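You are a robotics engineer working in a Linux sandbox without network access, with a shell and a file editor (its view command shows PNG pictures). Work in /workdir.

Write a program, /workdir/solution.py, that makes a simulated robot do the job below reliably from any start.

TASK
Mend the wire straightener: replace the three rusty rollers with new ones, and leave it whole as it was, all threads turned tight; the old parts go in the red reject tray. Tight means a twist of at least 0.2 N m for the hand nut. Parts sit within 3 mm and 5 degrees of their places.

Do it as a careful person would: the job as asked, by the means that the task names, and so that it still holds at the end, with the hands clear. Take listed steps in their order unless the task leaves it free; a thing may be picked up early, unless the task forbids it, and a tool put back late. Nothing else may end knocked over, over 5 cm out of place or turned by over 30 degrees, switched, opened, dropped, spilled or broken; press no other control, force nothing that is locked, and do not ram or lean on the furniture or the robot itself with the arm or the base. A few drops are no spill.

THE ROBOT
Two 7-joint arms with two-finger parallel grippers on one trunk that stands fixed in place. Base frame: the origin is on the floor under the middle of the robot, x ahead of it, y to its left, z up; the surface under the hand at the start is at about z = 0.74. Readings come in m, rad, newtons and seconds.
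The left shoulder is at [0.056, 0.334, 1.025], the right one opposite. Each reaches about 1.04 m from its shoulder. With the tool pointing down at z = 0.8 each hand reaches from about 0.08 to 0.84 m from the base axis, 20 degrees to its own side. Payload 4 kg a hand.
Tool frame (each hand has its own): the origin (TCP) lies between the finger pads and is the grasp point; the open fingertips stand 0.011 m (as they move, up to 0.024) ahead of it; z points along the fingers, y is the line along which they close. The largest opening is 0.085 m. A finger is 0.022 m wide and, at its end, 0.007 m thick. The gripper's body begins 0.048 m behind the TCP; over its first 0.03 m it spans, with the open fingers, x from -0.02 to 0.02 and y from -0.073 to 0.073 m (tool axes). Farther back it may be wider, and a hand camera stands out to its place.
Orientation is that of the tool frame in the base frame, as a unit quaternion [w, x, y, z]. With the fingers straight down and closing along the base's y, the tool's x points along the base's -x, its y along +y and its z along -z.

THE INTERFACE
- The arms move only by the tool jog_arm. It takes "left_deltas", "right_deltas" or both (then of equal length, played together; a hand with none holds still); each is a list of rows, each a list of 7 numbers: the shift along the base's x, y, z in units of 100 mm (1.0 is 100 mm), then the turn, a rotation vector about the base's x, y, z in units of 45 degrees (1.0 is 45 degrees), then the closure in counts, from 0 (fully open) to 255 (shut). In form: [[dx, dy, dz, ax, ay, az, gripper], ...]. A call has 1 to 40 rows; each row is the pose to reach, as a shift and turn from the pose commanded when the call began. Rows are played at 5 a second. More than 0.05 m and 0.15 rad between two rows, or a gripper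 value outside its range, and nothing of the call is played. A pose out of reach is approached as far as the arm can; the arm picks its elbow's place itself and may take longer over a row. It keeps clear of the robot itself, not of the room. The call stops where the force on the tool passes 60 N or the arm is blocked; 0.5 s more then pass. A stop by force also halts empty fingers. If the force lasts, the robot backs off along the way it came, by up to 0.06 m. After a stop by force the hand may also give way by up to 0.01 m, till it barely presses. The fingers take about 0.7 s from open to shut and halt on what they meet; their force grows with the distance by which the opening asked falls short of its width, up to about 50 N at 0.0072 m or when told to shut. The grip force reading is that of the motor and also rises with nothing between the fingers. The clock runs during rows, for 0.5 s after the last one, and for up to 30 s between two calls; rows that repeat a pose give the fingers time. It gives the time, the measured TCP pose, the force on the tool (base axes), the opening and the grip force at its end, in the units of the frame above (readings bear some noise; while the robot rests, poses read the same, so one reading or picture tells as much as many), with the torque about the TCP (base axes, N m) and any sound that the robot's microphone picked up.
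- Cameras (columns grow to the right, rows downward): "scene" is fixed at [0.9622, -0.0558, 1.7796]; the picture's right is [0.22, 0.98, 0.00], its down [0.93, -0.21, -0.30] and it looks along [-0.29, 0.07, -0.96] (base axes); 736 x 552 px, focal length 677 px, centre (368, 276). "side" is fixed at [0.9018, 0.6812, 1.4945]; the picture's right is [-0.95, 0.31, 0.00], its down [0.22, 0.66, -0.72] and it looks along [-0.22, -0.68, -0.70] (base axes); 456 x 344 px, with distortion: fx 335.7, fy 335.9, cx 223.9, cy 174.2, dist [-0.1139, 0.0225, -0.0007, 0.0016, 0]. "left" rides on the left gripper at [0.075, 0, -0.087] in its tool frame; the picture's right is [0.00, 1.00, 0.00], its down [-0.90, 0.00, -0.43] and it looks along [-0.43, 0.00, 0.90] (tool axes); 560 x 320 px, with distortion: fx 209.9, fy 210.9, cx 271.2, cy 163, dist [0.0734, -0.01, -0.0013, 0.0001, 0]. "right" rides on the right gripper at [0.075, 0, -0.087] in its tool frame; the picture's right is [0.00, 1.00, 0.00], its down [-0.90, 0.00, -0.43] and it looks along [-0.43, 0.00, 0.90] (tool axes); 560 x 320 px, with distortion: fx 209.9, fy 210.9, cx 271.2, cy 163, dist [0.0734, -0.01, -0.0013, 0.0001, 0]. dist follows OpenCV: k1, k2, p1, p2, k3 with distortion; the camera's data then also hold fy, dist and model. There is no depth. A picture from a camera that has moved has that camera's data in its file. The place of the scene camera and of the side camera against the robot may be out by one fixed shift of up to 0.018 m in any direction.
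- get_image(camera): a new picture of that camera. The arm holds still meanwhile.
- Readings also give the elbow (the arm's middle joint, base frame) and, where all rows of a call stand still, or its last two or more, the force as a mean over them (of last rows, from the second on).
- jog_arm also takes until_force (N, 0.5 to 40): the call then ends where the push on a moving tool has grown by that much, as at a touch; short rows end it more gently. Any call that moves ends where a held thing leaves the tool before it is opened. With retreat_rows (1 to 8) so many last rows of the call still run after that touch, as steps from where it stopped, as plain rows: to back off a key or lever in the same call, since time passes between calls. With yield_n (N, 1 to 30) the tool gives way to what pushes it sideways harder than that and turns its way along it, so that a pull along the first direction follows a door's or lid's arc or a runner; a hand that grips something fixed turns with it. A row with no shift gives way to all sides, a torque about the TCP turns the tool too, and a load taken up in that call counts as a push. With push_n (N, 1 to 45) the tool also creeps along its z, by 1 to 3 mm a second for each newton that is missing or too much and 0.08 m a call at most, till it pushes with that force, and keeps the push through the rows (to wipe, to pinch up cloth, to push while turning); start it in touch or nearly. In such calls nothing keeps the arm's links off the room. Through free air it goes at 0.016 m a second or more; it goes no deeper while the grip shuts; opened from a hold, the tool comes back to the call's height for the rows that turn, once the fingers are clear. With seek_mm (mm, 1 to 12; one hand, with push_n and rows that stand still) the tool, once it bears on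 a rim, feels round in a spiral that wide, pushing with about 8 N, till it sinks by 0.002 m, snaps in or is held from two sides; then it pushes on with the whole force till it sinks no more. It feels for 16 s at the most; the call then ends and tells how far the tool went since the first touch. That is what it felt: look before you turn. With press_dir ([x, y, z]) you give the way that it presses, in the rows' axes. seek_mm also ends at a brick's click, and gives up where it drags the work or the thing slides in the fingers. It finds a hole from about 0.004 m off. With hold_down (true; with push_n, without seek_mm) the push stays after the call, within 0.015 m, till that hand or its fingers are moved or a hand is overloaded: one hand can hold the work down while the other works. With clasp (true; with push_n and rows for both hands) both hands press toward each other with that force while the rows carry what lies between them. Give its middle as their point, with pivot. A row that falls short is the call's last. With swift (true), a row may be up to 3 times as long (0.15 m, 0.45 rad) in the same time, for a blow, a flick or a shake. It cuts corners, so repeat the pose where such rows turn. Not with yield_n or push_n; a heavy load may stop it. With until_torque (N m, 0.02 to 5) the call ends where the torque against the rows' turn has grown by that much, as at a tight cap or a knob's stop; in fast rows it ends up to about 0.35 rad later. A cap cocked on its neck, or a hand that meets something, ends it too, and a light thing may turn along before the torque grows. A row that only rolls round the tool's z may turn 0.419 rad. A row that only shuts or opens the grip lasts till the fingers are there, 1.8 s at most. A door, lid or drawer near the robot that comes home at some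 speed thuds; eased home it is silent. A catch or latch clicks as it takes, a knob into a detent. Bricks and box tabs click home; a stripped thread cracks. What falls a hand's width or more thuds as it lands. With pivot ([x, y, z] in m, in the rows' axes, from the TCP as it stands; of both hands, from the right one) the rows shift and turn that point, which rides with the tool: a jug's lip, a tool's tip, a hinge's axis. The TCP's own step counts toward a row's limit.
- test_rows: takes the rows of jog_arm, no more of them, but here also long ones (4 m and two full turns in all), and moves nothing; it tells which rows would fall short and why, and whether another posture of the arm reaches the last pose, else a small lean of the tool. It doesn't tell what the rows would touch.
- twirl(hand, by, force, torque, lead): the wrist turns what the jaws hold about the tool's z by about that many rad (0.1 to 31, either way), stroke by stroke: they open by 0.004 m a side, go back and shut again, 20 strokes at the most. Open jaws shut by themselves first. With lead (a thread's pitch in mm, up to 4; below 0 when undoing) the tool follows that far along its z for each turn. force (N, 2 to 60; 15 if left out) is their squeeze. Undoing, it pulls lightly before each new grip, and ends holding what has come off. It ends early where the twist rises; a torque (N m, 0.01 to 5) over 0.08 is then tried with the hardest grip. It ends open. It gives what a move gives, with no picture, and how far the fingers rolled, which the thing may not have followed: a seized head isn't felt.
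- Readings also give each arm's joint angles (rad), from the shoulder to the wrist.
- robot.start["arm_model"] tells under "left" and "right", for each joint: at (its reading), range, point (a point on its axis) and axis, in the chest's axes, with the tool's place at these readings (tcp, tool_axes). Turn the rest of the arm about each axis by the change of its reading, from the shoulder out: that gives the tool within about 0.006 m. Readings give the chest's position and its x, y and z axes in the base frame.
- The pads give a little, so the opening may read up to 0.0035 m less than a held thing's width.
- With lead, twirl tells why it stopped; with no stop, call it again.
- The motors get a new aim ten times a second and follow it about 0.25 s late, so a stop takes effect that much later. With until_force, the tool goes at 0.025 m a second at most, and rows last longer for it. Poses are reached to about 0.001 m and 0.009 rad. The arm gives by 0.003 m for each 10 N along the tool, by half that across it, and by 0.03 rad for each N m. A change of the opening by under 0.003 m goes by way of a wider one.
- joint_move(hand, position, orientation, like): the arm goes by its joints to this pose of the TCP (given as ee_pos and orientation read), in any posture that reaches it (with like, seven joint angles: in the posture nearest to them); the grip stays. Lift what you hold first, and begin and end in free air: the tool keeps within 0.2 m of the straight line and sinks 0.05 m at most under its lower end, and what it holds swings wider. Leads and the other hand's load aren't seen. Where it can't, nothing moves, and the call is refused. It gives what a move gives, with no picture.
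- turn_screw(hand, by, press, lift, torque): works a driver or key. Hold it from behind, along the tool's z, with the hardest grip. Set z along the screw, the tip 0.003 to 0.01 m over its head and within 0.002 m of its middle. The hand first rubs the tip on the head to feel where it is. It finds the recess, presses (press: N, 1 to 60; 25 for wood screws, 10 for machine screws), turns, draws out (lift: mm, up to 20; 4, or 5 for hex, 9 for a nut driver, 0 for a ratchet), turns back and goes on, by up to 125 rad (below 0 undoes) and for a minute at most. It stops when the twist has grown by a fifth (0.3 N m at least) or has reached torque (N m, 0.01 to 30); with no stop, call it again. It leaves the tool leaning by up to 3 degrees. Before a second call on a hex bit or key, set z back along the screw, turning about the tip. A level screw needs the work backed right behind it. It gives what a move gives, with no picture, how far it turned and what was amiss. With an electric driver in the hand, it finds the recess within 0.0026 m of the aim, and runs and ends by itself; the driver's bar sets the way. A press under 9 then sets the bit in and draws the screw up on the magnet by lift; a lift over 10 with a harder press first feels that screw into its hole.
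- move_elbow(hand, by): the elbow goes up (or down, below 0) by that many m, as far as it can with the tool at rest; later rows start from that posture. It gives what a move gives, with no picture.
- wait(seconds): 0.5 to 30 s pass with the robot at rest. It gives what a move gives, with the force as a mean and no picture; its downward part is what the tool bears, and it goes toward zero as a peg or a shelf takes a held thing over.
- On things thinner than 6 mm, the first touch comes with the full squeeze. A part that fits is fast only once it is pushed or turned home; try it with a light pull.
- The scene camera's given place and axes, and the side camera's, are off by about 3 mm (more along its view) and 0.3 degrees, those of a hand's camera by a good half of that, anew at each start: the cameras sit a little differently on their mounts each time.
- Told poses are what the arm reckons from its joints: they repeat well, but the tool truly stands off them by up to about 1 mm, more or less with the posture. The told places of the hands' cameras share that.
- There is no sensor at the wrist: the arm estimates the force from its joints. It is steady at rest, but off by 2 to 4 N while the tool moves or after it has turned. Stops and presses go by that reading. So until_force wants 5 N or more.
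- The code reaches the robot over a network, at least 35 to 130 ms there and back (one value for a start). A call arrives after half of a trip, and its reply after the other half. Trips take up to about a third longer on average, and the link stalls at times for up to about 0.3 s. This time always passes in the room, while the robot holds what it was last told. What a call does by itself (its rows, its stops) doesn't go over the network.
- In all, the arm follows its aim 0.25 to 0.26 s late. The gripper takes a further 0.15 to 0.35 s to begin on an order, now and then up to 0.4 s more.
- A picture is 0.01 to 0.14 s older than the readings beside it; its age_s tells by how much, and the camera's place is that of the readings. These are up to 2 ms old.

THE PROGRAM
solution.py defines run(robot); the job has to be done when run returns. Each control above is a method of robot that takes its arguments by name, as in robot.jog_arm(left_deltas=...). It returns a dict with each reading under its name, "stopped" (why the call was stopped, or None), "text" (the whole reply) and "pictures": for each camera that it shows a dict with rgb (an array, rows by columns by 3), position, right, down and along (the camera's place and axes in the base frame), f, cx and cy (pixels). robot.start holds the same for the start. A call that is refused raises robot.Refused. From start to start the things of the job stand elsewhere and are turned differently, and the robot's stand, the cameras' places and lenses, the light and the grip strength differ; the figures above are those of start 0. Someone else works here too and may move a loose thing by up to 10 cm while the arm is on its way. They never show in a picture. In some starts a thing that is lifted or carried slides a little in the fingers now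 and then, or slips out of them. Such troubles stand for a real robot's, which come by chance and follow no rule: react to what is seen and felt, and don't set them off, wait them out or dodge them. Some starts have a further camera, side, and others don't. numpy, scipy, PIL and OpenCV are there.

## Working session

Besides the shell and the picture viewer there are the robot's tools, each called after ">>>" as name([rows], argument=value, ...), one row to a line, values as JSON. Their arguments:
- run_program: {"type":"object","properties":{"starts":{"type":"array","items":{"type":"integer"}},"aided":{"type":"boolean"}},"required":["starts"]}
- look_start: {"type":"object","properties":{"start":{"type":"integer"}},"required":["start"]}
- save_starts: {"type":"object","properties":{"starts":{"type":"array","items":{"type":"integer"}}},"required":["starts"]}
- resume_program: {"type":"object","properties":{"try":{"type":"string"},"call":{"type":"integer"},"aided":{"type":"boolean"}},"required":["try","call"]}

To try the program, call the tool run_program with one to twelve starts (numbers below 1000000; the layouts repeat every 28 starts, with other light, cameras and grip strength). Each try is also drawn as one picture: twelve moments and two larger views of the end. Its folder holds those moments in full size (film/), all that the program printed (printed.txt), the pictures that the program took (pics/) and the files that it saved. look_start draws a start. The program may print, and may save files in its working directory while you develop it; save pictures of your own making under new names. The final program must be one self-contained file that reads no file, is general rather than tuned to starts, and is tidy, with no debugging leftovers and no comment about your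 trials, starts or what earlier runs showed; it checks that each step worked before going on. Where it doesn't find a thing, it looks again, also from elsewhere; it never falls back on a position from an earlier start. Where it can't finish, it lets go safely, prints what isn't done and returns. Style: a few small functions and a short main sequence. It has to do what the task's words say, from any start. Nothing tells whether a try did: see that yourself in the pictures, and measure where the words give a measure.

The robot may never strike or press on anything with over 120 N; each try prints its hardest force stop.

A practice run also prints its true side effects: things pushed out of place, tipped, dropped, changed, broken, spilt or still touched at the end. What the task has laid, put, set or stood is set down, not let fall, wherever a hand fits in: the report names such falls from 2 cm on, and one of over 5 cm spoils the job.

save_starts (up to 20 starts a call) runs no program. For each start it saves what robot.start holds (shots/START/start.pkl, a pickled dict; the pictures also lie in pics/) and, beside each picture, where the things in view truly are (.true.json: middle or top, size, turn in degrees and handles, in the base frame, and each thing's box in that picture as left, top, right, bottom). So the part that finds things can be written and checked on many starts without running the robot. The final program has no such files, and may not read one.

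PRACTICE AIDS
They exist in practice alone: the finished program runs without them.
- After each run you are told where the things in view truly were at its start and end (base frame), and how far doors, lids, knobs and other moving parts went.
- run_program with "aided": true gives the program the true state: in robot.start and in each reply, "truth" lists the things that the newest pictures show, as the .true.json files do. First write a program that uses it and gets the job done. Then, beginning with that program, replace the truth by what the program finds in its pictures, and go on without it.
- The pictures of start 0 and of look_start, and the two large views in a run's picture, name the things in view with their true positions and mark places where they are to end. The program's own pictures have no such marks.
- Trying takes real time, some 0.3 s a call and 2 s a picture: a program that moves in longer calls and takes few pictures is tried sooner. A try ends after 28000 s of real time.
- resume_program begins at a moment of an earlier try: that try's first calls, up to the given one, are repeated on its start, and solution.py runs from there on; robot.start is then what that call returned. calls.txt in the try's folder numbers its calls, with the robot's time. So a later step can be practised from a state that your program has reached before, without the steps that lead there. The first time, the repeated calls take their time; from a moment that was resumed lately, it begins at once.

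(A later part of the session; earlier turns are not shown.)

```bash
cd /workdir && cat src/e_work.py; cat dev/harness.py dev/drops.py
```

```text
# ---------------------------------------------------------------- handling

# How far above its seat a part first meets the pins or studs.
ENTRY = {"roller": 0.030, "rusty roller": 0.030, "long bar": 0.012, "short bar": 0.012,
         "guard": 0.016, "nut": 0.004}


def lies_clear(job, part):
    return tilt_of(part.pose) < 0.3 and gap(carried(part.pose, cloud(part.prisms)), job.lying(part)) > 0.006


def reach_for(job, part, goal, arms, leans):
    """Hover over the part and measure it, following it if it has moved. Gives arm, pose and grip."""
    for _ in range(5):
        _, arm, pose, grip = choose_grip(job, part, goal, arms, leans)
        if arm is None:
            return None, None, None
        if part.bearer or lies_clear(job, part):
            arm.opening = WIDE_OPEN
            travel(job, arm, shifted(pose, UP * HOVER))
            stays = look(job, arm.picture(), part.bearer or part)
        else:
            stays = look_round(job, arm, part)
        if stays:
            _, arm, pose, grip = choose_grip(job, part, goal, [arm], leans)
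            if arm:
                return arm, pose, grip
    raise Trouble(f"cannot get a clear view of the {part.kind}")


def take(job, part, goal=None, arms=None, leans=LEANS):
    """Pick the part up so that it can go to the goal, by way of the table if need be."""
    for _ in range(3):
        arm, pose, grip = reach_for(job, part, goal, arms, leans)
        direct = arm is not None and tilt_of(part.pose) < 0.1
        if arm is None:
            arm, pose, grip = reach_for(job, part, None, None, LEANS)
        if arm is None:
            break
        lift = 0.02 if lies_clear(job, part) else ENTRY[part.kind] + 0.015
        arm.opening = GRIPS[part.kind][1]
        travel(job, arm, shifted(pose, 0.035 * (UP - pose[2, 1] * pose[:3, 1])))
        arm.play(arm.line(arm.aim, pose, 0.005), until_force=15)
        arm.grip(0)
        part.put(pose @ inverse(grip), arm)
        part.place[1, 3] = 0
        arm.rise(lift, 0.01)
        if direct:
            return arm
        set_down(job, arm, part, None)
    raise Trouble(f"no hand can take the {part.kind}")


def let_go(job, arm, part, pose, bearer):
    """Open, draw back and look. True if the part is seen where it was meant to stay."""
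    part.put(pose, bearer)
    arm.grip(GRIPS[part.kind][1])
    arm.rise(HOVER)
    arm.grip(WIDE_OPEN)
    picture, meant = arm.picture(), part.place
    if bearer is not job.body:
        return align([picture], part, job.things, ON_TABLE) > WELL_SEEN
    look(job, picture, job.body)
    seen = align([picture], part, job.things, ON_SEAT)
    part.place, error = meant, inverse(meant) @ part.place
    return seen > WELL_SEEN and norm(error[:3, 3]) < 0.003 and tilt_of(error) < 0.05


def carry_over(job, arm, part, places, height):
    """Carry the part to hover over the first of the places where the hand has room."""
    for place in places:
        pose = stance(job, arm, part, place, inverse(part.place), 36 if part.round else 1)[1]
        if pose is not None:
            travel(job, arm, shifted(pose, UP * height))
            return pose @ part.place
    raise Trouble(f"no room to put the {part.kind}")


def set_down(job, arm, part, tray):
    """Set the held part down in the tray, or on a bare place of the table."""
    for attempt in range(5):
        notice_changes(job)
        places = tray_places(job, part) if tray else free_places(job, part, arm, inverse(part.place))
        place = carry_over(job, arm, part, itertools.islice(places, attempt // 2, None), 0.04 if tray else 0.02)
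        picture = arm.picture()
        align([picture], part, job.things, IN_HAND)
        if tray and not look(job, picture, tray):
            continue
        arm.play(arm.line(arm.aim, shifted(place, UP * 0.02) @ inverse(part.place), 0.02))
        if arm.lower(0.032) and part.pose[2, 3] < place[2, 3] + 0.005:
            if not let_go(job, arm, part, place, tray):
                raise Slipped(f"the {part.kind} is not where it was put")
            return
        arm.rise(0.03)
    raise Trouble(f"cannot set the {part.kind} down")


def slide_on(job, arm, part, seat):
    """Lower the held part, which hovers over a seat of the body, onto it. True if it went home."""
    picture = arm.picture()
    align([picture], part, job.things, IN_HAND)
    if not look(job, picture, job.body):
        return False
    goal = job.body.pose @ seat
    arm.settle(shifted(goal, UP * (ENTRY[part.kind] + 0.004)) @ inverse(part.place))
    for feel_round in (False, False, True):
        if feel_round:
            arm.play([arm.aim] * 2, push_n=8, seek_mm=3, press_dir=[0, 0, -1])
        else:
            arm.lower(max(part.pose[2, 3] - goal[2, 3], 0) + 0.003)
        if part.pose[2, 3] < goal[2, 3] + 0.002:
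            return True
    arm.rise(goal[2, 3] + HOVER - part.pose[2, 3])
    return False


def lay_aside(job, part):
    for leans in (LEANS, LEANS[2:], LEANS[4:]):
        options = [choose_grip(job, part, None, [arm], leans) for arm in job.arms]
        for _, arm, _, grip in sorted(options, key=lambda option: option[0]):
            if arm and next(free_places(job, part, arm, grip), None) is not None:
                return set_down(job, take(job, part, None, [arm], leans), part, None)
    raise Trouble(f"no hand can lay the {part.kind} aside")


def reject(job, part):
    goal = min(itertools.islice(tray_places(job, part), 0, 9, 3), default=None,
               key=lambda place: choose_grip(job, part, place)[0])
    set_down(job, take(job, part, goal), part, job.tray)


def refit(job, part):
    arm = take(job, part, job.body.pose @ part.seat)
    for _ in range(3):
        place = carry_over(job, arm, part, [job.body.pose @ part.seat], ENTRY[part.kind] + 0.02)
        if slide_on(job, arm, part, inverse(job.body.pose) @ place):
            if not let_go(job, arm, part, job.body.pose @ part.seat, job.body):
                raise Slipped(f"the {part.kind} is not on its seat")
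            return
    raise Trouble(f"the {part.kind} does not go onto its seat")


# ---------------------------------------------------------------- nuts

RISE_PER_RAD = 0.00125 / (2 * np.pi)
THREAD = 38.0            # rad from the seat to where the thread ends
LIGHT_GRIP = 0.023       # spins a free nut and slips on a seated one
TIGHT = 0.5              # N m


class Turner:
    """Turns a nut about its stud in strokes, with the hand leaning where its reach calls for it."""

    def __init__(self, job, nut):
        self.job, self.nut, self.height = job, nut, 0.0
        plans = []
        for self.lean, self.arm in itertools.product(LEANS[:6], job.arms):
            for free, rolls in itertools.groupby(np.linspace(-2.8, 2.8, 57), self.has_room):
                rolls = list(rolls)
                if free and len(rolls) > 8:
                    worth = rolls[-1] - rolls[0] - self.lean - self.arm.stretch(self.pose(rolls[0]))
                    plans.append((worth, self.lean, self.arm, rolls[0], rolls[-1]))
        if not plans:
            raise Trouble("no hand can turn the nut")
        _, self.lean, self.arm, self.low, self.high = max(plans, key=lambda plan: plan[0])
        self.roll = (self.low + self.high) / 2

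    def place(self, roll):
        stud = self.job.body.pose @ self.nut.seat
        return frame(stud[:3, 3] + UP * self.height, UP * (self.arm.bearing(stud) + roll))

    def pose(self, roll):
        return self.place(roll) @ hold(self.nut, self.lean)

    def has_room(self, roll):
        pose = self.pose(roll)
        return (workable(self.arm, pose) and self.arm.reaches(pose, 0.715)
                and hand_gap(self.job, self.nut, pose) > 0.0015)

    def turn(self, roll, opening):
        """Set the fingers and swing to that roll, following the thread if they hold the nut."""
        if opening != self.arm.opening:
            self.arm.grip(opening)
        poses = []
        count = int(abs(roll - self.roll) / (0.14 if self.lean else 0.4)) + 1
        for step in np.linspace(self.roll, roll, count + 1)[1:]:
            if opening <= LIGHT_GRIP:
                self.height = np.clip(self.height + (step - self.roll) * RISE_PER_RAD, 0, 0.009)
            self.roll = step
            poses.append(self.pose(step))
        stopped = self.arm.play(poses)
        if stopped or self.arm.read("gripper_width") < max(min(opening, LIGHT_GRIP), 0.02) + 0.0007:
            raise Trouble(f"the nut could not be turned ({stopped or 'it is not in the fingers'})")

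    def comes_off(self):
        before = self.arm.pose[2, 3]
        self.arm.rise(0.004)
        if self.arm.pose[2, 3] > before + 0.0028:
            return True
        self.arm.rise(-0.004)
        return False

    def twists(self, steps, opening):
        for _ in range(steps):
            self.turn(self.roll - 0.06, opening)
            yield self.arm.read("ft_torque")[2]

    def tighten(self):
        """Turn on in small steps with a firm grip. True once the twist has risen to TIGHT."""
        self.turn(min(self.high, self.low + 1.3), GRIPS["nut"][1])
        idle, felt = np.mean(list(self.twists(5, GRIPS["nut"][1]))[1:]), []
        for twist in self.twists(int((self.roll - self.low) / 0.06), 0):
            felt.append(twist - idle)
            if len(felt) > 5 and np.mean(felt[-3:]) > TIGHT:
                return True
        return False


def unscrew(job, nut):
    if nut.bearer is None:
        return lay_aside(job, nut)
    turner = Turner(job, nut)
    arm, opening = turner.arm, GRIPS["nut"][1]
    arm.opening = WIDE_OPEN
    travel(job, arm, shifted(turner.pose(turner.roll), UP * HOVER))
    if not look(job, arm.picture(), job.body):
        raise Trouble("the straightener has moved")
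    arm.opening = opening
    arm.play(arm.line(arm.aim, turner.pose(turner.roll), 0.005), until_force=15)
    for _ in range(int(1.5 * THREAD / (turner.high - turner.low)) + 1):
        turner.turn(turner.low, opening)
        turner.turn(turner.high, 0)
        if turner.height > 0.85 * THREAD * RISE_PER_RAD and turner.comes_off():
            nut.put(arm.pose @ inverse(hold(nut, turner.lean)), arm)
            arm.rise(0.015)
            return set_down(job, arm, nut, None)
    raise Trouble("the nut does not come off")


def screw_on(job, nut):
    if nut.bearer:
        unscrew(job, nut)
    turner = Turner(job, nut)
    arm, opening = take(job, nut, None, [turner.arm], [turner.lean]), GRIPS["nut"][1]
    turner.height = THREAD * RISE_PER_RAD
    for _ in range(3):
        travel(job, arm, shifted(turner.pose(turner.roll), UP * 0.025))
        if slide_on(job, arm, nut, inverse(job.body.pose) @ turner.place(turner.roll)):
            break
    else:
        raise Trouble("the nut does not go onto its stud")
    nut.put(job.body.pose @ nut.seat, job.body)
    arm.grip(opening)
    arm.settle(turner.pose(turner.roll))
    for _ in range(int(1.5 * THREAD / (turner.high - turner.low)) + 2):
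        turner.turn(turner.low, LIGHT_GRIP)
        if turner.height == 0 and turner.tighten():
            if let_go(job, arm, nut, nut.pose, job.body):
                return
            break
        turner.turn(turner.high, opening)
    raise Trouble("the nut does not go tight on its seat")


# ---------------------------------------------------------------- the job

def empty_hands(job):
    """Set down whatever is held, and draw the open hands back."""
    for arm in job.arms:
        if arm.load:
            set_down(job, arm, arm.load, None)
        elif arm.opening < WIDE_OPEN:
            arm.grip(min(max(arm.opening, arm.read("gripper_width") + 0.008), WIDE_OPEN))
            arm.rise(np.clip(TABLE + 0.14 - arm.pose[2, 3], 0, 0.03))


def persist(step, job, part):
    """Do a step, and do it anew if it did not work out or the part left the fingers."""
    failure = None
    for _ in range(6):
        try:
            empty_hands(job)
            if isinstance(failure, Slipped):
                find_fallen(job, part)
            notice_changes(job)
            return step(job, part)
        except Trouble as trouble:
            failure = trouble
    raise failure


def take_apart(job):
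    for nut in job.nuts:
        persist(unscrew, job, nut)
    for part in [job.guard] + job.bars:
        persist(lay_aside, job, part)


def swap_rollers(job):
    """The rusty rollers come out easiest first; their seats are filled in the opposite order."""
    rusty, spares, seats = rusty_rollers(job), list(job.spares), []
    while rusty:
        rusty.sort(key=lambda old: -choose_grip(job, old)[0])
        seats.append(rusty[-1].seat)
        persist(reject, job, rusty.pop())
    for seat in reversed(seats):
        spares.sort(key=lambda new: -choose_grip(job, new, job.body.pose @ seat)[0])
        spares[-1].seat = seat
        persist(refit, job, spares.pop())


def put_together(job):
    for part in job.bars + [job.guard]:
        persist(refit, job, part)
    for nut in job.nuts:
        persist(screw_on, job, nut)


def give_up(job):
    """Let go of anything held, low over whatever bears it, and take the hands away."""
    with contextlib.suppress(Trouble, job.robot.Refused):
        empty_hands(job)
    with contextlib.suppress(Trouble, job.robot.Refused):
        for arm in job.arms:
            if arm.load:
                arm.lower(arm.load.pose[2, 3] - TABLE + 0.01)
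                let_go(job, arm, arm.load, arm.load.pose, None)
        go_home(job)


def run(robot):
    job = Job(robot)
    steps = [unfold, survey, take_apart, swap_rollers, put_together, go_home]
    for done, step in enumerate(steps):
        try:
            step(job)
        except (Trouble, robot.Refused) as trouble:
            give_up(job)
            print(f"Stopped: {trouble}. Not done:", ", ".join(s.__name__ for s in steps[done:]))
            return
    print("The rollers are replaced and the straightener is whole and tight.")

# ================= development harness (not part of the final program)
import pickle as _pk,time as _tm,sys as _sys,traceback as _tb,base64 as _b64,zlib as _zl
np.set_printoptions(precision=1,suppress=True,linewidth=200)
_LOG=open('log.txt','w');_T0=_tm.time();_REC={'calls':[],'al':[],'states':{}};_H={'truth':None,'n':0,'clock':0,'job':None}
def _log(*a):print(*a,file=_LOG,flush=True)
def _pack(r):
    r=dict(r);r['pictures']={k:dict(v,rgb=cv2.imencode('.png',np.uint8(v['rgb']))[1].tobytes()) for k,v in (r.get('pictures') or {}).items()};return r
def _who(skip=2):
    f=_sys._getframe(skip);o=[]
    while f and len(o)<3:
        n=f.f_code.co_name
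        if n not in('run','persist','play','call','picture','<genexpr>','<listcomp>','wrap') and n[0]!='_':o.append(n)
        f=f.f_back
    return '<'.join(o)
class _Proxy:
    def __init__(s,r):
        s.r=r;s.start=r.start;s.Refused=r.Refused;_REC['start']=_pack(r.start);_H['truth']=r.start.get('truth')
    def __getattr__(s,name):
        def call(**k):
            _H['n']+=1
            try:r=getattr(s.r,name)(**k)
            except s.r.Refused as e:_log(_H['n'],name,'REFUSED',e);_REC['calls'].append((name,k,None));raise
            for v in (r.get('pictures') or {}).values():v['n']=len(_REC['calls'])
            _REC['calls'].append((name,k,_pack(r)));_H['clock']=r.get('clock',_H['clock'])
            if r.get('truth'):_H['truth']=r['truth']
            h=k.get('hand') or k.get('camera') or ('left' if 'left_deltas' in k else 'right')
            o={a:b for a,b in k.items() if a not in('left_deltas','right_deltas','hand','camera','position','orientation','like')}
            t='%d t%.0f r%.0f %s %s'%(_H['n'],_H['clock'],_tm.time()-_T0,h[0].upper(),_who())
            if name=='get_image':_log(t,'PIC')
            else:_log(t,'n%d'%len(k.get(h+'_deltas',[])),o or '',np.array(r[h+'_ee_pos'])*1000,'w%.1f'%(r[h+'_gripper_width']*1000),'F',np.array(r[h+'_force']),'Tz %.2f'%r[h+'_ft_torque'][2],('STOP '+r['stopped'][:110]) if r['stopped'] else '',*['SOUND '+l for l in r['text'].split('\n') if 'sound' in l.lower() or 'heard' in l.lower()])
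            return r
        return call
def _state(job):
    T=job.things
    return dict(things=[(t.kind,t.place.copy(),T.index(t.bearer) if t.bearer else None,t.seat.copy()) for t in T],mounts=[a.mount.copy() for a in job.arms]+[job.scene_mount.copy()],
      arms=[(a.aim.copy(),a.opening,float(a.read('gripper_width'))) for a in job.arms],n=_H['n'])
def _restore(job,st):
    for t,(k,p,b,s) in zip(job.things,st['things']):t.kind,t.place,t.bearer,t.seat=k,p.copy(),None if b is None else job.things[b],s.copy()
    for m,v in zip([a.mount for a in job.arms]+[job.scene_mount],st['mounts']):m[:]=v
    for a,(aim,op,w) in zip(job.arms,st['arms']):a.aim,a.opening=aim.copy(),op;a.reply=dict(a.reply,**{a.name+'_gripper_width':w})
_NAMES={'body':('straightener body',.0355),'roller':('grooved roller',.009),'rusty roller':('rusty roller',.009),'long bar':('long keeper bar',.006),'short bar':('short keeper bar',.006),'guard':('roller guard',.0145),'nut':('hand nut',.008)}
def _err(thing,truth):
    if not truth or thing.kind not in _NAMES:return None
    nm,h=_NAMES[thing.kind];c=carried(thing.pose,UP*h);C=[t for t in truth if t['name']==nm]
    if not C:return None
    t=min(C,key=lambda t:norm(c-t['centre']));yaw=np.degrees(np.arctan2(thing.pose[1,0],thing.pose[0,0]))
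    return np.array([*(c-t['centre'])*1000,0 if thing.round else (yaw-t['yaw']+90)%180-90,np.degrees(tilt_of(thing.pose)),t['tilt']])
_align=align
def align(pictures,thing,things,spread,*a,**k):
    job=_H['job'];st=_state(job);P=thing.pose;t=_tm.process_time();q=_align(pictures,thing,things,spread,*a,**k)
    truth=_REC['calls'][pictures[-1].data['n']][2].get('truth');e=_err(thing,truth);d=inverse(P)@thing.pose
    _REC['al'].append(dict(st=st,pics=[p.data['n'] for p in pictures],thing=job.things.index(thing),spread=spread,a=a,q=q,pose=thing.pose,who=_who()))
    _log('    align#%d'%(len(_REC['al'])-1),_who(),thing.kind,'q%.2f'%q,'moved',d[:3,3]*1000,np.degrees(turn_of(d)),'err',e,'cpu %.1f'%(_tm.process_time()-t),*([pictures[0].mount*1000] if a else []))
    if _FALLBACK and e is not None and pictures[0].mount is not job.scene_mount and 'calibrate' not in _who() and norm(e[:3])<30:
        if (norm(e[:2])>3 or abs(e[2])>4 or abs(e[3])>2.5) and e[5]<3:
            _log('    FALLBACK');p=levelled(thing.pose)@frame(turn=-UP*np.radians(e[3]));h=_NAMES[thing.kind][1]
            p[:3,3]=carried(thing.pose,UP*h)-e[:3]/1000-UP*h;thing.put(p,thing.bearer);return .9
    return q
_spot=spot
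def spot(job,picture,thing,*a,**k):
    r=_spot(job,picture,thing,*a,**k);_log('    spot',thing.kind,r,thing.pose[:3,3]*1000,'err',_err(thing,_H['truth']));return r
def _save():_pk.dump(_REC,open('rec.pkl','wb'))
_persist=persist
def persist(step,job,part):
    _H['k']=_H.get('k',0)+1
    if _STOP_AFTER and _H['k']>_STOP_AFTER:raise SystemExit
    _REC['states'][_H['n']]=dict(_state(job),bare=job.bare);_save()
    _log('== STEP',step.__name__,part.kind,job.things.index(part),'call',_H['n']);return _persist(step,job,part)
_eh=empty_hands
def empty_hands(j):
    f=_sys._getframe(1).f_locals.get('failure')
    if f:_log('== RETRY STEP',repr(f));_save()
    _eh(j)
_Job=Job
class Job(_Job):
    def __init__(s,r):_H['job']=s;_Job.__init__(s,r)
_run=run
def run(robot):
    try:
        if _RESUME:
            job=Job(_Proxy(robot));st=_pk.loads(_zl.decompress(_b64.b64decode(_RESUME[0])));_restore(job,st);job.bare=st['bare'];_H['n']=st['n']
            exec(_RESUME[1],globals(),{'job':job,'T':job.things})
        else:_run(_Proxy(robot))
    except SystemExit:pass
    except Exception:_log(_tb.format_exc());print(_tb.format_exc()[-300:])
    _REC['states']['end']=dict(_state(_H['job']),bare=_H['job'].bare);_save();_log('END real %.0f'%(_tm.time()-_T0))
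_play=Arm.play;_DR=np.random.default_rng(int(_tm.time()*1e3)%100000);_DONE={}
def _dplay(s,poses,**o):
    part=s.load;k=_H.get('k',0)
    if part and not o and len(poses)>1 and _DONE.get(k,0)<_NDROP and _DR.random()<.4:
        job=s.job;g=[gap(carried(p@part.place,cloud(part.prisms[:1])*[1,1,0])*[1,1,0]+UP*(TABLE+.002),job.lying()) for p in poses]
        w=np.where(np.array(g)<0,10.,1.);i=_DR.choice(len(poses),p=w/w.sum())
        if min(g)<0 or _DR.random()<.15:
            _DONE[k]=_DONE.get(k,0)+1;_play(s,poses[:i+1]);_log('== DROP STEP',part.kind,carried(inverse(job.body.pose),part.pose[:3,3])*1000)
            s.opening=GRIPS[part.kind][0]+.007;_play(s,[s.aim])
    return _play(s,poses,**o)
Arm.play=_dplay;_NDROP=1
```

```bash
cd /workdir && cat dev/build.py dev/mockall.sh dev/al.sh dev/calls.sh dev/rec.py dev/sub.py; ps aux | grep mock | head
```

```text
import sys,glob,pickle,zlib,base64,argparse
ap=argparse.ArgumentParser();ap.add_argument('--fallback',type=int,default=0);ap.add_argument('--stop',type=int,default=0);ap.add_argument('--final',action='store_true');ap.add_argument('--resume',nargs=3);ap.add_argument('--extra');a=ap.parse_args()
s='\n\n\n'.join(open(f).read().strip('\n') for f in sorted(glob.glob('/workdir/src/*.py')))+'\n'
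if not a.final:
    r=None
    if a.resume:
        S=pickle.load(open(glob.glob(f'/workdir/runs/{a.resume[0]}/rec.pkl')[0],'rb'))['states'];st=S[a.resume[1] if a.resume[1]=='end' else int(a.resume[1])]
        r=(base64.b64encode(zlib.compress(pickle.dumps(st))).decode(),a.resume[2])
    s+=open('/workdir/dev/harness.py').read()+f'_FALLBACK={a.fallback};_STOP_AFTER={a.stop};_RESUME={r!r}\n'+(open(a.extra).read() if a.extra else '')
compile(s,'s','exec');open('/workdir/solution.py','w').write(s)
cd /workdir; export OMP_NUM_THREADS=1
python3 dev/mock.py $(seq 0 2 27) > /tmp/m1 2>&1 & python3 dev/mock.py $(seq 1 2 27) > /tmp/m2 2>&1; wait
cat /tmp/m1 /tmp/m2 | sed 's/The rollers are replaced.*/OK/' | sed -z 's/OK\n  */OK /g'
# compact align lines: al.sh logfile
grep -E 'align#|STEP|FALLB|spot|SOUND' "$1" | sed -E 's/<[a-z_]+<[a-z_]+//; s/ +/ /g; s/ cpu [0-9.]+//; s/\[ /[/g; s/ \]/]/g; s/-0\. /0 /g; s/\. / /g; s/\.\]/]/g; s/align//; s/moved //'
# calls.sh log from to
awk -v a=$2 -v b=$3 '$1+0>=a && $1+0<=b' "$1" | sed -E 's/ r[0-9]+ / /; s/(<[a-z_]+)<[a-z_]+/\1/; s/ +/ /g; s/\[ /[/g; s/ \]/]/g; s/\. / /g; s/\.\]/]/g'
# offline access to recorded runs: R=Rec('008_start8'); job,pics,thing=R.al(k)
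import pickle,glob,time,json,sys,re
for f in sorted(glob.glob('src/*.py'))+['dev/viz.py']:exec(compile(open(f).read(),f,'exec'))
_h=open('dev/harness.py').read();exec(_h[_h.index('def _restore'):_h.index('_align=align')])
np.set_printoptions(precision=2,suppress=True,linewidth=200)
def unpack(v):return dict(v,rgb=cv2.imdecode(np.frombuffer(v['rgb'],np.uint8),1))
class Rec:
    def __init__(s,name):
        s.name=name;s.d=pickle.load(open(f'runs/{name}/rec.pkl','rb'));s.start=s.d['start'];s.A=s.d['al'];s.calls=s.d['calls']
    def job(s,st):
        j=Job(s);_restore(j,st);j.bare=s.d['states'][list(s.d['states'])[-1]]['bare'];return j
    def pic(s,j,n):
        (cam,v),=s.calls[n][2]['pictures'].items()
        return Picture(unpack(v),{'left':j.arms[0].mount,'right':j.arms[1].mount,'scene':j.scene_mount}[cam],s.hands(n))
    def hands(s,n):
        j=Job(s);r=next(c[2] for c in s.calls[n::-1]+[(0,0,s.start)] if c[2] and 'left_ee_pos' in c[2])
        for a in j.arms:a.note(r)
        return j.arms
    def al(s,k):
        a=s.A[k];j=s.job(a['st']);s.truth=s.calls[a['pics'][-1]][2].get('truth');return j,[s.pic(j,n) for n in a['pics']],j.things[a['thing']]
    def kind(s,k):return s.A[k]['st']['things'][s.A[k]['thing']][0]
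def recs(pat):return [Rec(d.split('/')[1]) for d in sorted(glob.glob(f'runs/{pat}/rec.pkl'))]
def sub(p,*pairs):
    s=open(p).read()
    for a,b in pairs:
        if isinstance(a,tuple):
            i=s.index(a[0]);k=s.index(a[1],i) if a[1] else len(s);s=s[:i]+b+s[k:]
        else:
            assert s.count(a)==1,(p,a,s.count(a));s=s.replace(a,b)
    open(p,'w').write(s)
A,B,C,D,E=['/workdir/src/'+n+'.py' for n in ('a_model','b_see','c_arm','d_find','e_work')]
agent     2979  0.0  0.1   5260  4192 ?        S    00:33   0:00 bash dev/mockall.sh
agent     3072  0.0  0.0   4320  2680 ?        S    00:34   0:00 grep mock
```

```bash
cd /workdir && rm dev/drops.py && python3 dev/build.py && tail -2 solution.py && sleep 400; cat /tmp/mockall.txt
```

```text
    _REC['states']['end']=dict(_state(_H['job']),bare=_H['job'].bare);_save();_log('END real %.0f'%(_tm.time()-_T0))
_FALLBACK=0;_STOP_AFTER=0;_RESUME=None
```

>>> run_program(starts=[1,9,27,14], aided=true)

```text
start 1: the program ran to its end; ended at 286 s after 108 calls; force stops 0; side effects: none; picture: runs/009_start1/film.png
truly, at the start (base frame, m): straightener body middle [0.626, -0.046, 0.775], turned 117.0 degrees; grooved roller middle [0.651, -0.138, 0.773], turned 117.0 degrees; grooved roller middle [0.591, -0.412, 0.749], turned 178.0 degrees; grooved roller middle [0.688, -0.256, 0.754], turned -55.0 degrees; grooved roller middle [0.643, -0.037, 0.773], turned 117.0 degrees; grooved roller middle [0.594, -0.028, 0.773], turned 117.0 degrees; grooved roller middle [0.615, 0.018, 0.773], turned 117.0 degrees; grooved roller middle [0.824, -0.413, 0.749], turned -169.0 degrees; long keeper bar middle [0.608, -0.055, 0.788], turned 117.0 degrees; short keeper bar middle [0.643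, -0.037, 0.788], turned 117.0 degrees; roller guard middle [0.626, -0.046, 0.809], turned 117.0 degrees; hand nut middle [0.692, -0.175, 0.808], turned 117.0 degrees; hand nut middle [0.559, 0.083, 0.808], turned 117.0 degrees; rusty roller middle [0.672, -0.092, 0.773], turned 117.0 degrees; rusty roller middle [0.622, -0.083, 0.773], turned 117.0 degrees; rusty roller middle [0.565, 0.027, 0.773], turned 117.0 degrees
truly, at the end (base frame, m): straightener body middle [0.626, -0.046, 0.775], turned 117.0 degrees; grooved roller middle [0.651, -0.138, 0.773], turned 117.0 degrees; grooved roller middle [0.591, -0.412, 0.749], turned 178.0 degrees; grooved roller middle [0.688, -0.256, 0.754], turned -55.0 degrees; grooved roller middle [0.643, -0.037, 0.773], turned 117.0 degrees; grooved roller middle [0.594, -0.028, 0.773], turned 117.0 degrees; grooved roller middle [0.615, 0.018, 0.773], turned 117.0 degrees; grooved roller middle [0.824, -0.413, 0.749], turned -169.0 degrees; long keeper bar middle [0.608, -0.055, 0.788], turned 117.0 degrees; short keeper bar middle [0.643, -0.037, 0.788], turned 117.0 degrees; roller guard middle [0.626, -0.046, 0.809], turned 117.0 degrees; hand nut middle [0.56, -0.18, 0.748], turned 38.0 degrees; hand nut middle [0.566, 0.094, 0.812], turned 134.0 degrees; rusty roller middle [0.672, -0.092, 0.773], turned 117.0 degrees; rusty roller middle [0.622, -0.083, 0.773], turned 117.0 degrees; rusty roller middle [0.565, 0.027, 0.773], turned 117.0 degrees
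Stopped: row 1 steps farther than a row can; nothing moved. Not done: take_apart, swap_rollers, put_together, go_home

start 9: the program ran to its end; ended at 1154 s after 534 calls; force stops 0; side effects: none; picture: runs/009_start9/film.png
truly, at the start (base frame, m): straightener body middle [0.654, -0.067, 0.775], turned 160.0 degrees; grooved roller middle [0.734, -0.117, 0.773], turned 160.0 degrees; grooved roller middle [0.615, -0.264, 0.749], turned 157.0 degrees; grooved roller middle [0.505, -0.231, 0.749], turned -154.0 degrees; grooved roller middle [0.66, -0.048, 0.773], turned 160.0 degrees; grooved roller middle [0.618, -0.075, 0.773], turned 160.0 degrees; grooved roller middle [0.602, -0.027, 0.773], turned 160.0 degrees; grooved roller middle [0.752, -0.254, 0.749], turned 174.0 degrees; long keeper bar middle [0.647, -0.086, 0.788], turned 160.0 degrees; short keeper bar middle [0.66, -0.048, 0.788], turned 160.0 degrees; roller guard middle [0.654, -0.067, 0.809], turned 160.0 degrees; hand nut middle [0.79, -0.116, 0.808], turned 160.0 degrees; hand nut middle [0.517, -0.018, 0.808], turned 160.0 degrees; rusty roller middle [0.719, -0.069, 0.773], turned 160.0 degrees; rusty roller middle [0.676, -0.096, 0.773], turned 160.0 degrees; rusty roller middle [0.559, -0.055, 0.773], turned 160.0 degrees
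truly, at the end (base frame, m): straightener body middle [0.654, -0.067, 0.775], turned 160.0 degrees; grooved roller middle [0.735, -0.117, 0.773], turned 161.0 degrees; grooved roller middle [0.676, -0.097, 0.773], turned -137.0 degrees; grooved roller middle [0.718, -0.069, 0.773], turned 153.0 degrees; grooved roller middle [0.66, -0.048, 0.773], turned 160.0 degrees; grooved roller middle [0.617, -0.075, 0.773], turned 160.0 degrees; grooved roller middle [0.602, -0.027, 0.773], turned 160.0 degrees; grooved roller middle [0.56, -0.055, 0.773], turned -174.0 degrees; long keeper bar middle [0.647, -0.085, 0.788], turned 160.0 degrees; short keeper bar middle [0.66, -0.048, 0.788], turned 161.0 degrees; roller guard middle [0.655, -0.067, 0.809], turned 160.0 degrees; hand nut middle [0.79, -0.116, 0.808], turned 26.0 degrees; hand nut middle [0.517, -0.018, 0.808], turned 23.0 degrees; rusty roller middle [0.687, 0.201, 0.753], turned -172.0 degrees; rusty roller middle [0.571, 0.198, 0.753], turned 130.0 degrees; rusty roller middle [0.628, 0.2, 0.753], turned 159.0 degrees
The rollers are replaced and the straightener is whole and tight.

start 27: the program ran to its end; ended at 1005 s after 448 calls; force stops 0; side effects: none; picture: runs/009_start27/film.png
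truly, at the start (base frame, m): straightener body middle [0.604, 0.111, 0.775], turned -81.0 degrees; grooved roller middle [0.608, 0.206, 0.773], turned -81.0 degrees; grooved roller middle [0.814, 0.286, 0.749], turned 14.0 degrees; grooved roller middle [0.722, 0.162, 0.749], turned 103.0 degrees; grooved roller middle [0.584, 0.108, 0.773], turned -81.0 degrees; grooved roller middle [0.628, 0.084, 0.773], turned -81.0 degrees; grooved roller middle [0.594, 0.047, 0.773], turned -81.0 degrees; grooved roller middle [0.652, 0.38, 0.759], turned -12.0 degrees; long keeper bar middle [0.623, 0.114, 0.788], turned -81.0 degrees; short keeper bar middle [0.584, 0.108, 0.788], turned -81.0 degrees; roller guard middle [0.604, 0.111, 0.809], turned -81.0 degrees; hand nut middle [0.58, 0.254, 0.808], turned -81.0 degrees; hand nut middle [0.627, -0.032, 0.808], turned -81.0 degrees; rusty roller middle [0.574, 0.169, 0.773], turned -81.0 degrees; rusty roller middle [0.618, 0.145, 0.773], turned -81.0 degrees; rusty roller middle [0.638, 0.023, 0.773], turned -81.0 degrees
truly, at the end (base frame, m): straightener body middle [0.604, 0.111, 0.775], turned -81.0 degrees; grooved roller middle [0.608, 0.206, 0.773], turned -81.0 degrees; grooved roller middle [0.574, 0.169, 0.773], turned 24.0 degrees; grooved roller middle [0.618, 0.145, 0.773], turned 156.0 degrees; grooved roller middle [0.584, 0.108, 0.773], turned -82.0 degrees; grooved roller middle [0.628, 0.084, 0.773], turned -81.0 degrees; grooved roller middle [0.594, 0.047, 0.773], turned -81.0 degrees; grooved roller middle [0.638, 0.022, 0.773], turned -101.0 degrees; long keeper bar middle [0.624, 0.114, 0.788], turned -81.0 degrees; short keeper bar middle [0.584, 0.107, 0.788], turned -81.0 degrees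; roller guard middle [0.604, 0.11, 0.809], turned -81.0 degrees; hand nut middle [0.58, 0.254, 0.808], turned 154.0 degrees; hand nut middle [0.627, -0.032, 0.808], turned 108.0 degrees; rusty roller middle [0.612, -0.2, 0.753], turned -80.0 degrees; rusty roller middle [0.728, -0.201, 0.753], turned -110.0 degrees; rusty roller middle [0.67, -0.201, 0.753], turned -31.0 degrees
The rollers are replaced and the straightener is whole and tight.

start 14: the program ran to its end; ended at 502 s after 216 calls; force stops 0; side effects: none; picture: runs/009_start14/film.png
truly, at the start (base frame, m): straightener body middle [0.535, -0.028, 0.775], turned 97.0 degrees; grooved roller middle [0.527, -0.122, 0.773], turned 97.0 degrees; grooved roller middle [0.573, -0.408, 0.749], turned -67.0 degrees; grooved roller middle [0.708, -0.091, 0.749], turned -137.0 degrees; grooved roller middle [0.555, -0.025, 0.773], turned 97.0 degrees; grooved roller middle [0.511, 0.001, 0.773], turned 97.0 degrees; grooved roller middle [0.547, 0.036, 0.773], turned 97.0 degrees; grooved roller middle [0.885, -0.165, 0.758], turned -81.0 degrees; long keeper bar middle [0.515, -0.03, 0.788], turned 97.0 degrees; short keeper bar middle [0.555, -0.025, 0.788], turned 97.0 degrees; roller guard middle [0.535, -0.028, 0.809], turned 97.0 degrees; hand nut middle [0.553, -0.171, 0.808], turned 97.0 degrees; hand nut middle [0.516, 0.116, 0.808], turned 97.0 degrees; rusty roller middle [0.563, -0.086, 0.773], turned 97.0 degrees; rusty roller middle [0.519, -0.061, 0.773], turned 97.0 degrees; rusty roller middle [0.503, 0.062, 0.773], turned 97.0 degrees
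truly, at the end (base frame, m): straightener body middle [0.535, -0.028, 0.775], turned 97.0 degrees; grooved roller middle [0.527, -0.122, 0.773], turned 97.0 degrees; grooved roller middle [0.573, -0.408, 0.749], turned -67.0 degrees; grooved roller middle [0.708, -0.091, 0.749], turned -137.0 degrees; grooved roller middle [0.555, -0.025, 0.773], turned 97.0 degrees; grooved roller middle [0.511, 0.001, 0.773], turned 97.0 degrees; grooved roller middle [0.547, 0.036, 0.773], turned 97.0 degrees; grooved roller middle [0.885, -0.165, 0.758], turned -81.0 degrees; long keeper bar middle [0.471, -0.421, 0.746], turned 97.0 degrees; short keeper bar middle [0.611, 0.114, 0.75], turned 96.0 degrees; roller guard middle [0.439, 0.39, 0.754], turned 52.0 degrees; hand nut middle [0.56, -0.27, 0.748], turned 5.0 degrees; hand nut middle [0.65, 0.12, 0.748], turned 25.0 degrees; rusty roller middle [0.563, -0.086, 0.773], turned 97.0 degrees; rusty roller middle [0.519, -0.061, 0.773], turned 97.0 degrees; rusty roller middle [0.503, 0.062, 0.773], turned 97.0 degrees
Stopped: no hand can lay the short bar aside. Not done: take_apart, swap_rollers, put_together, go_home
```

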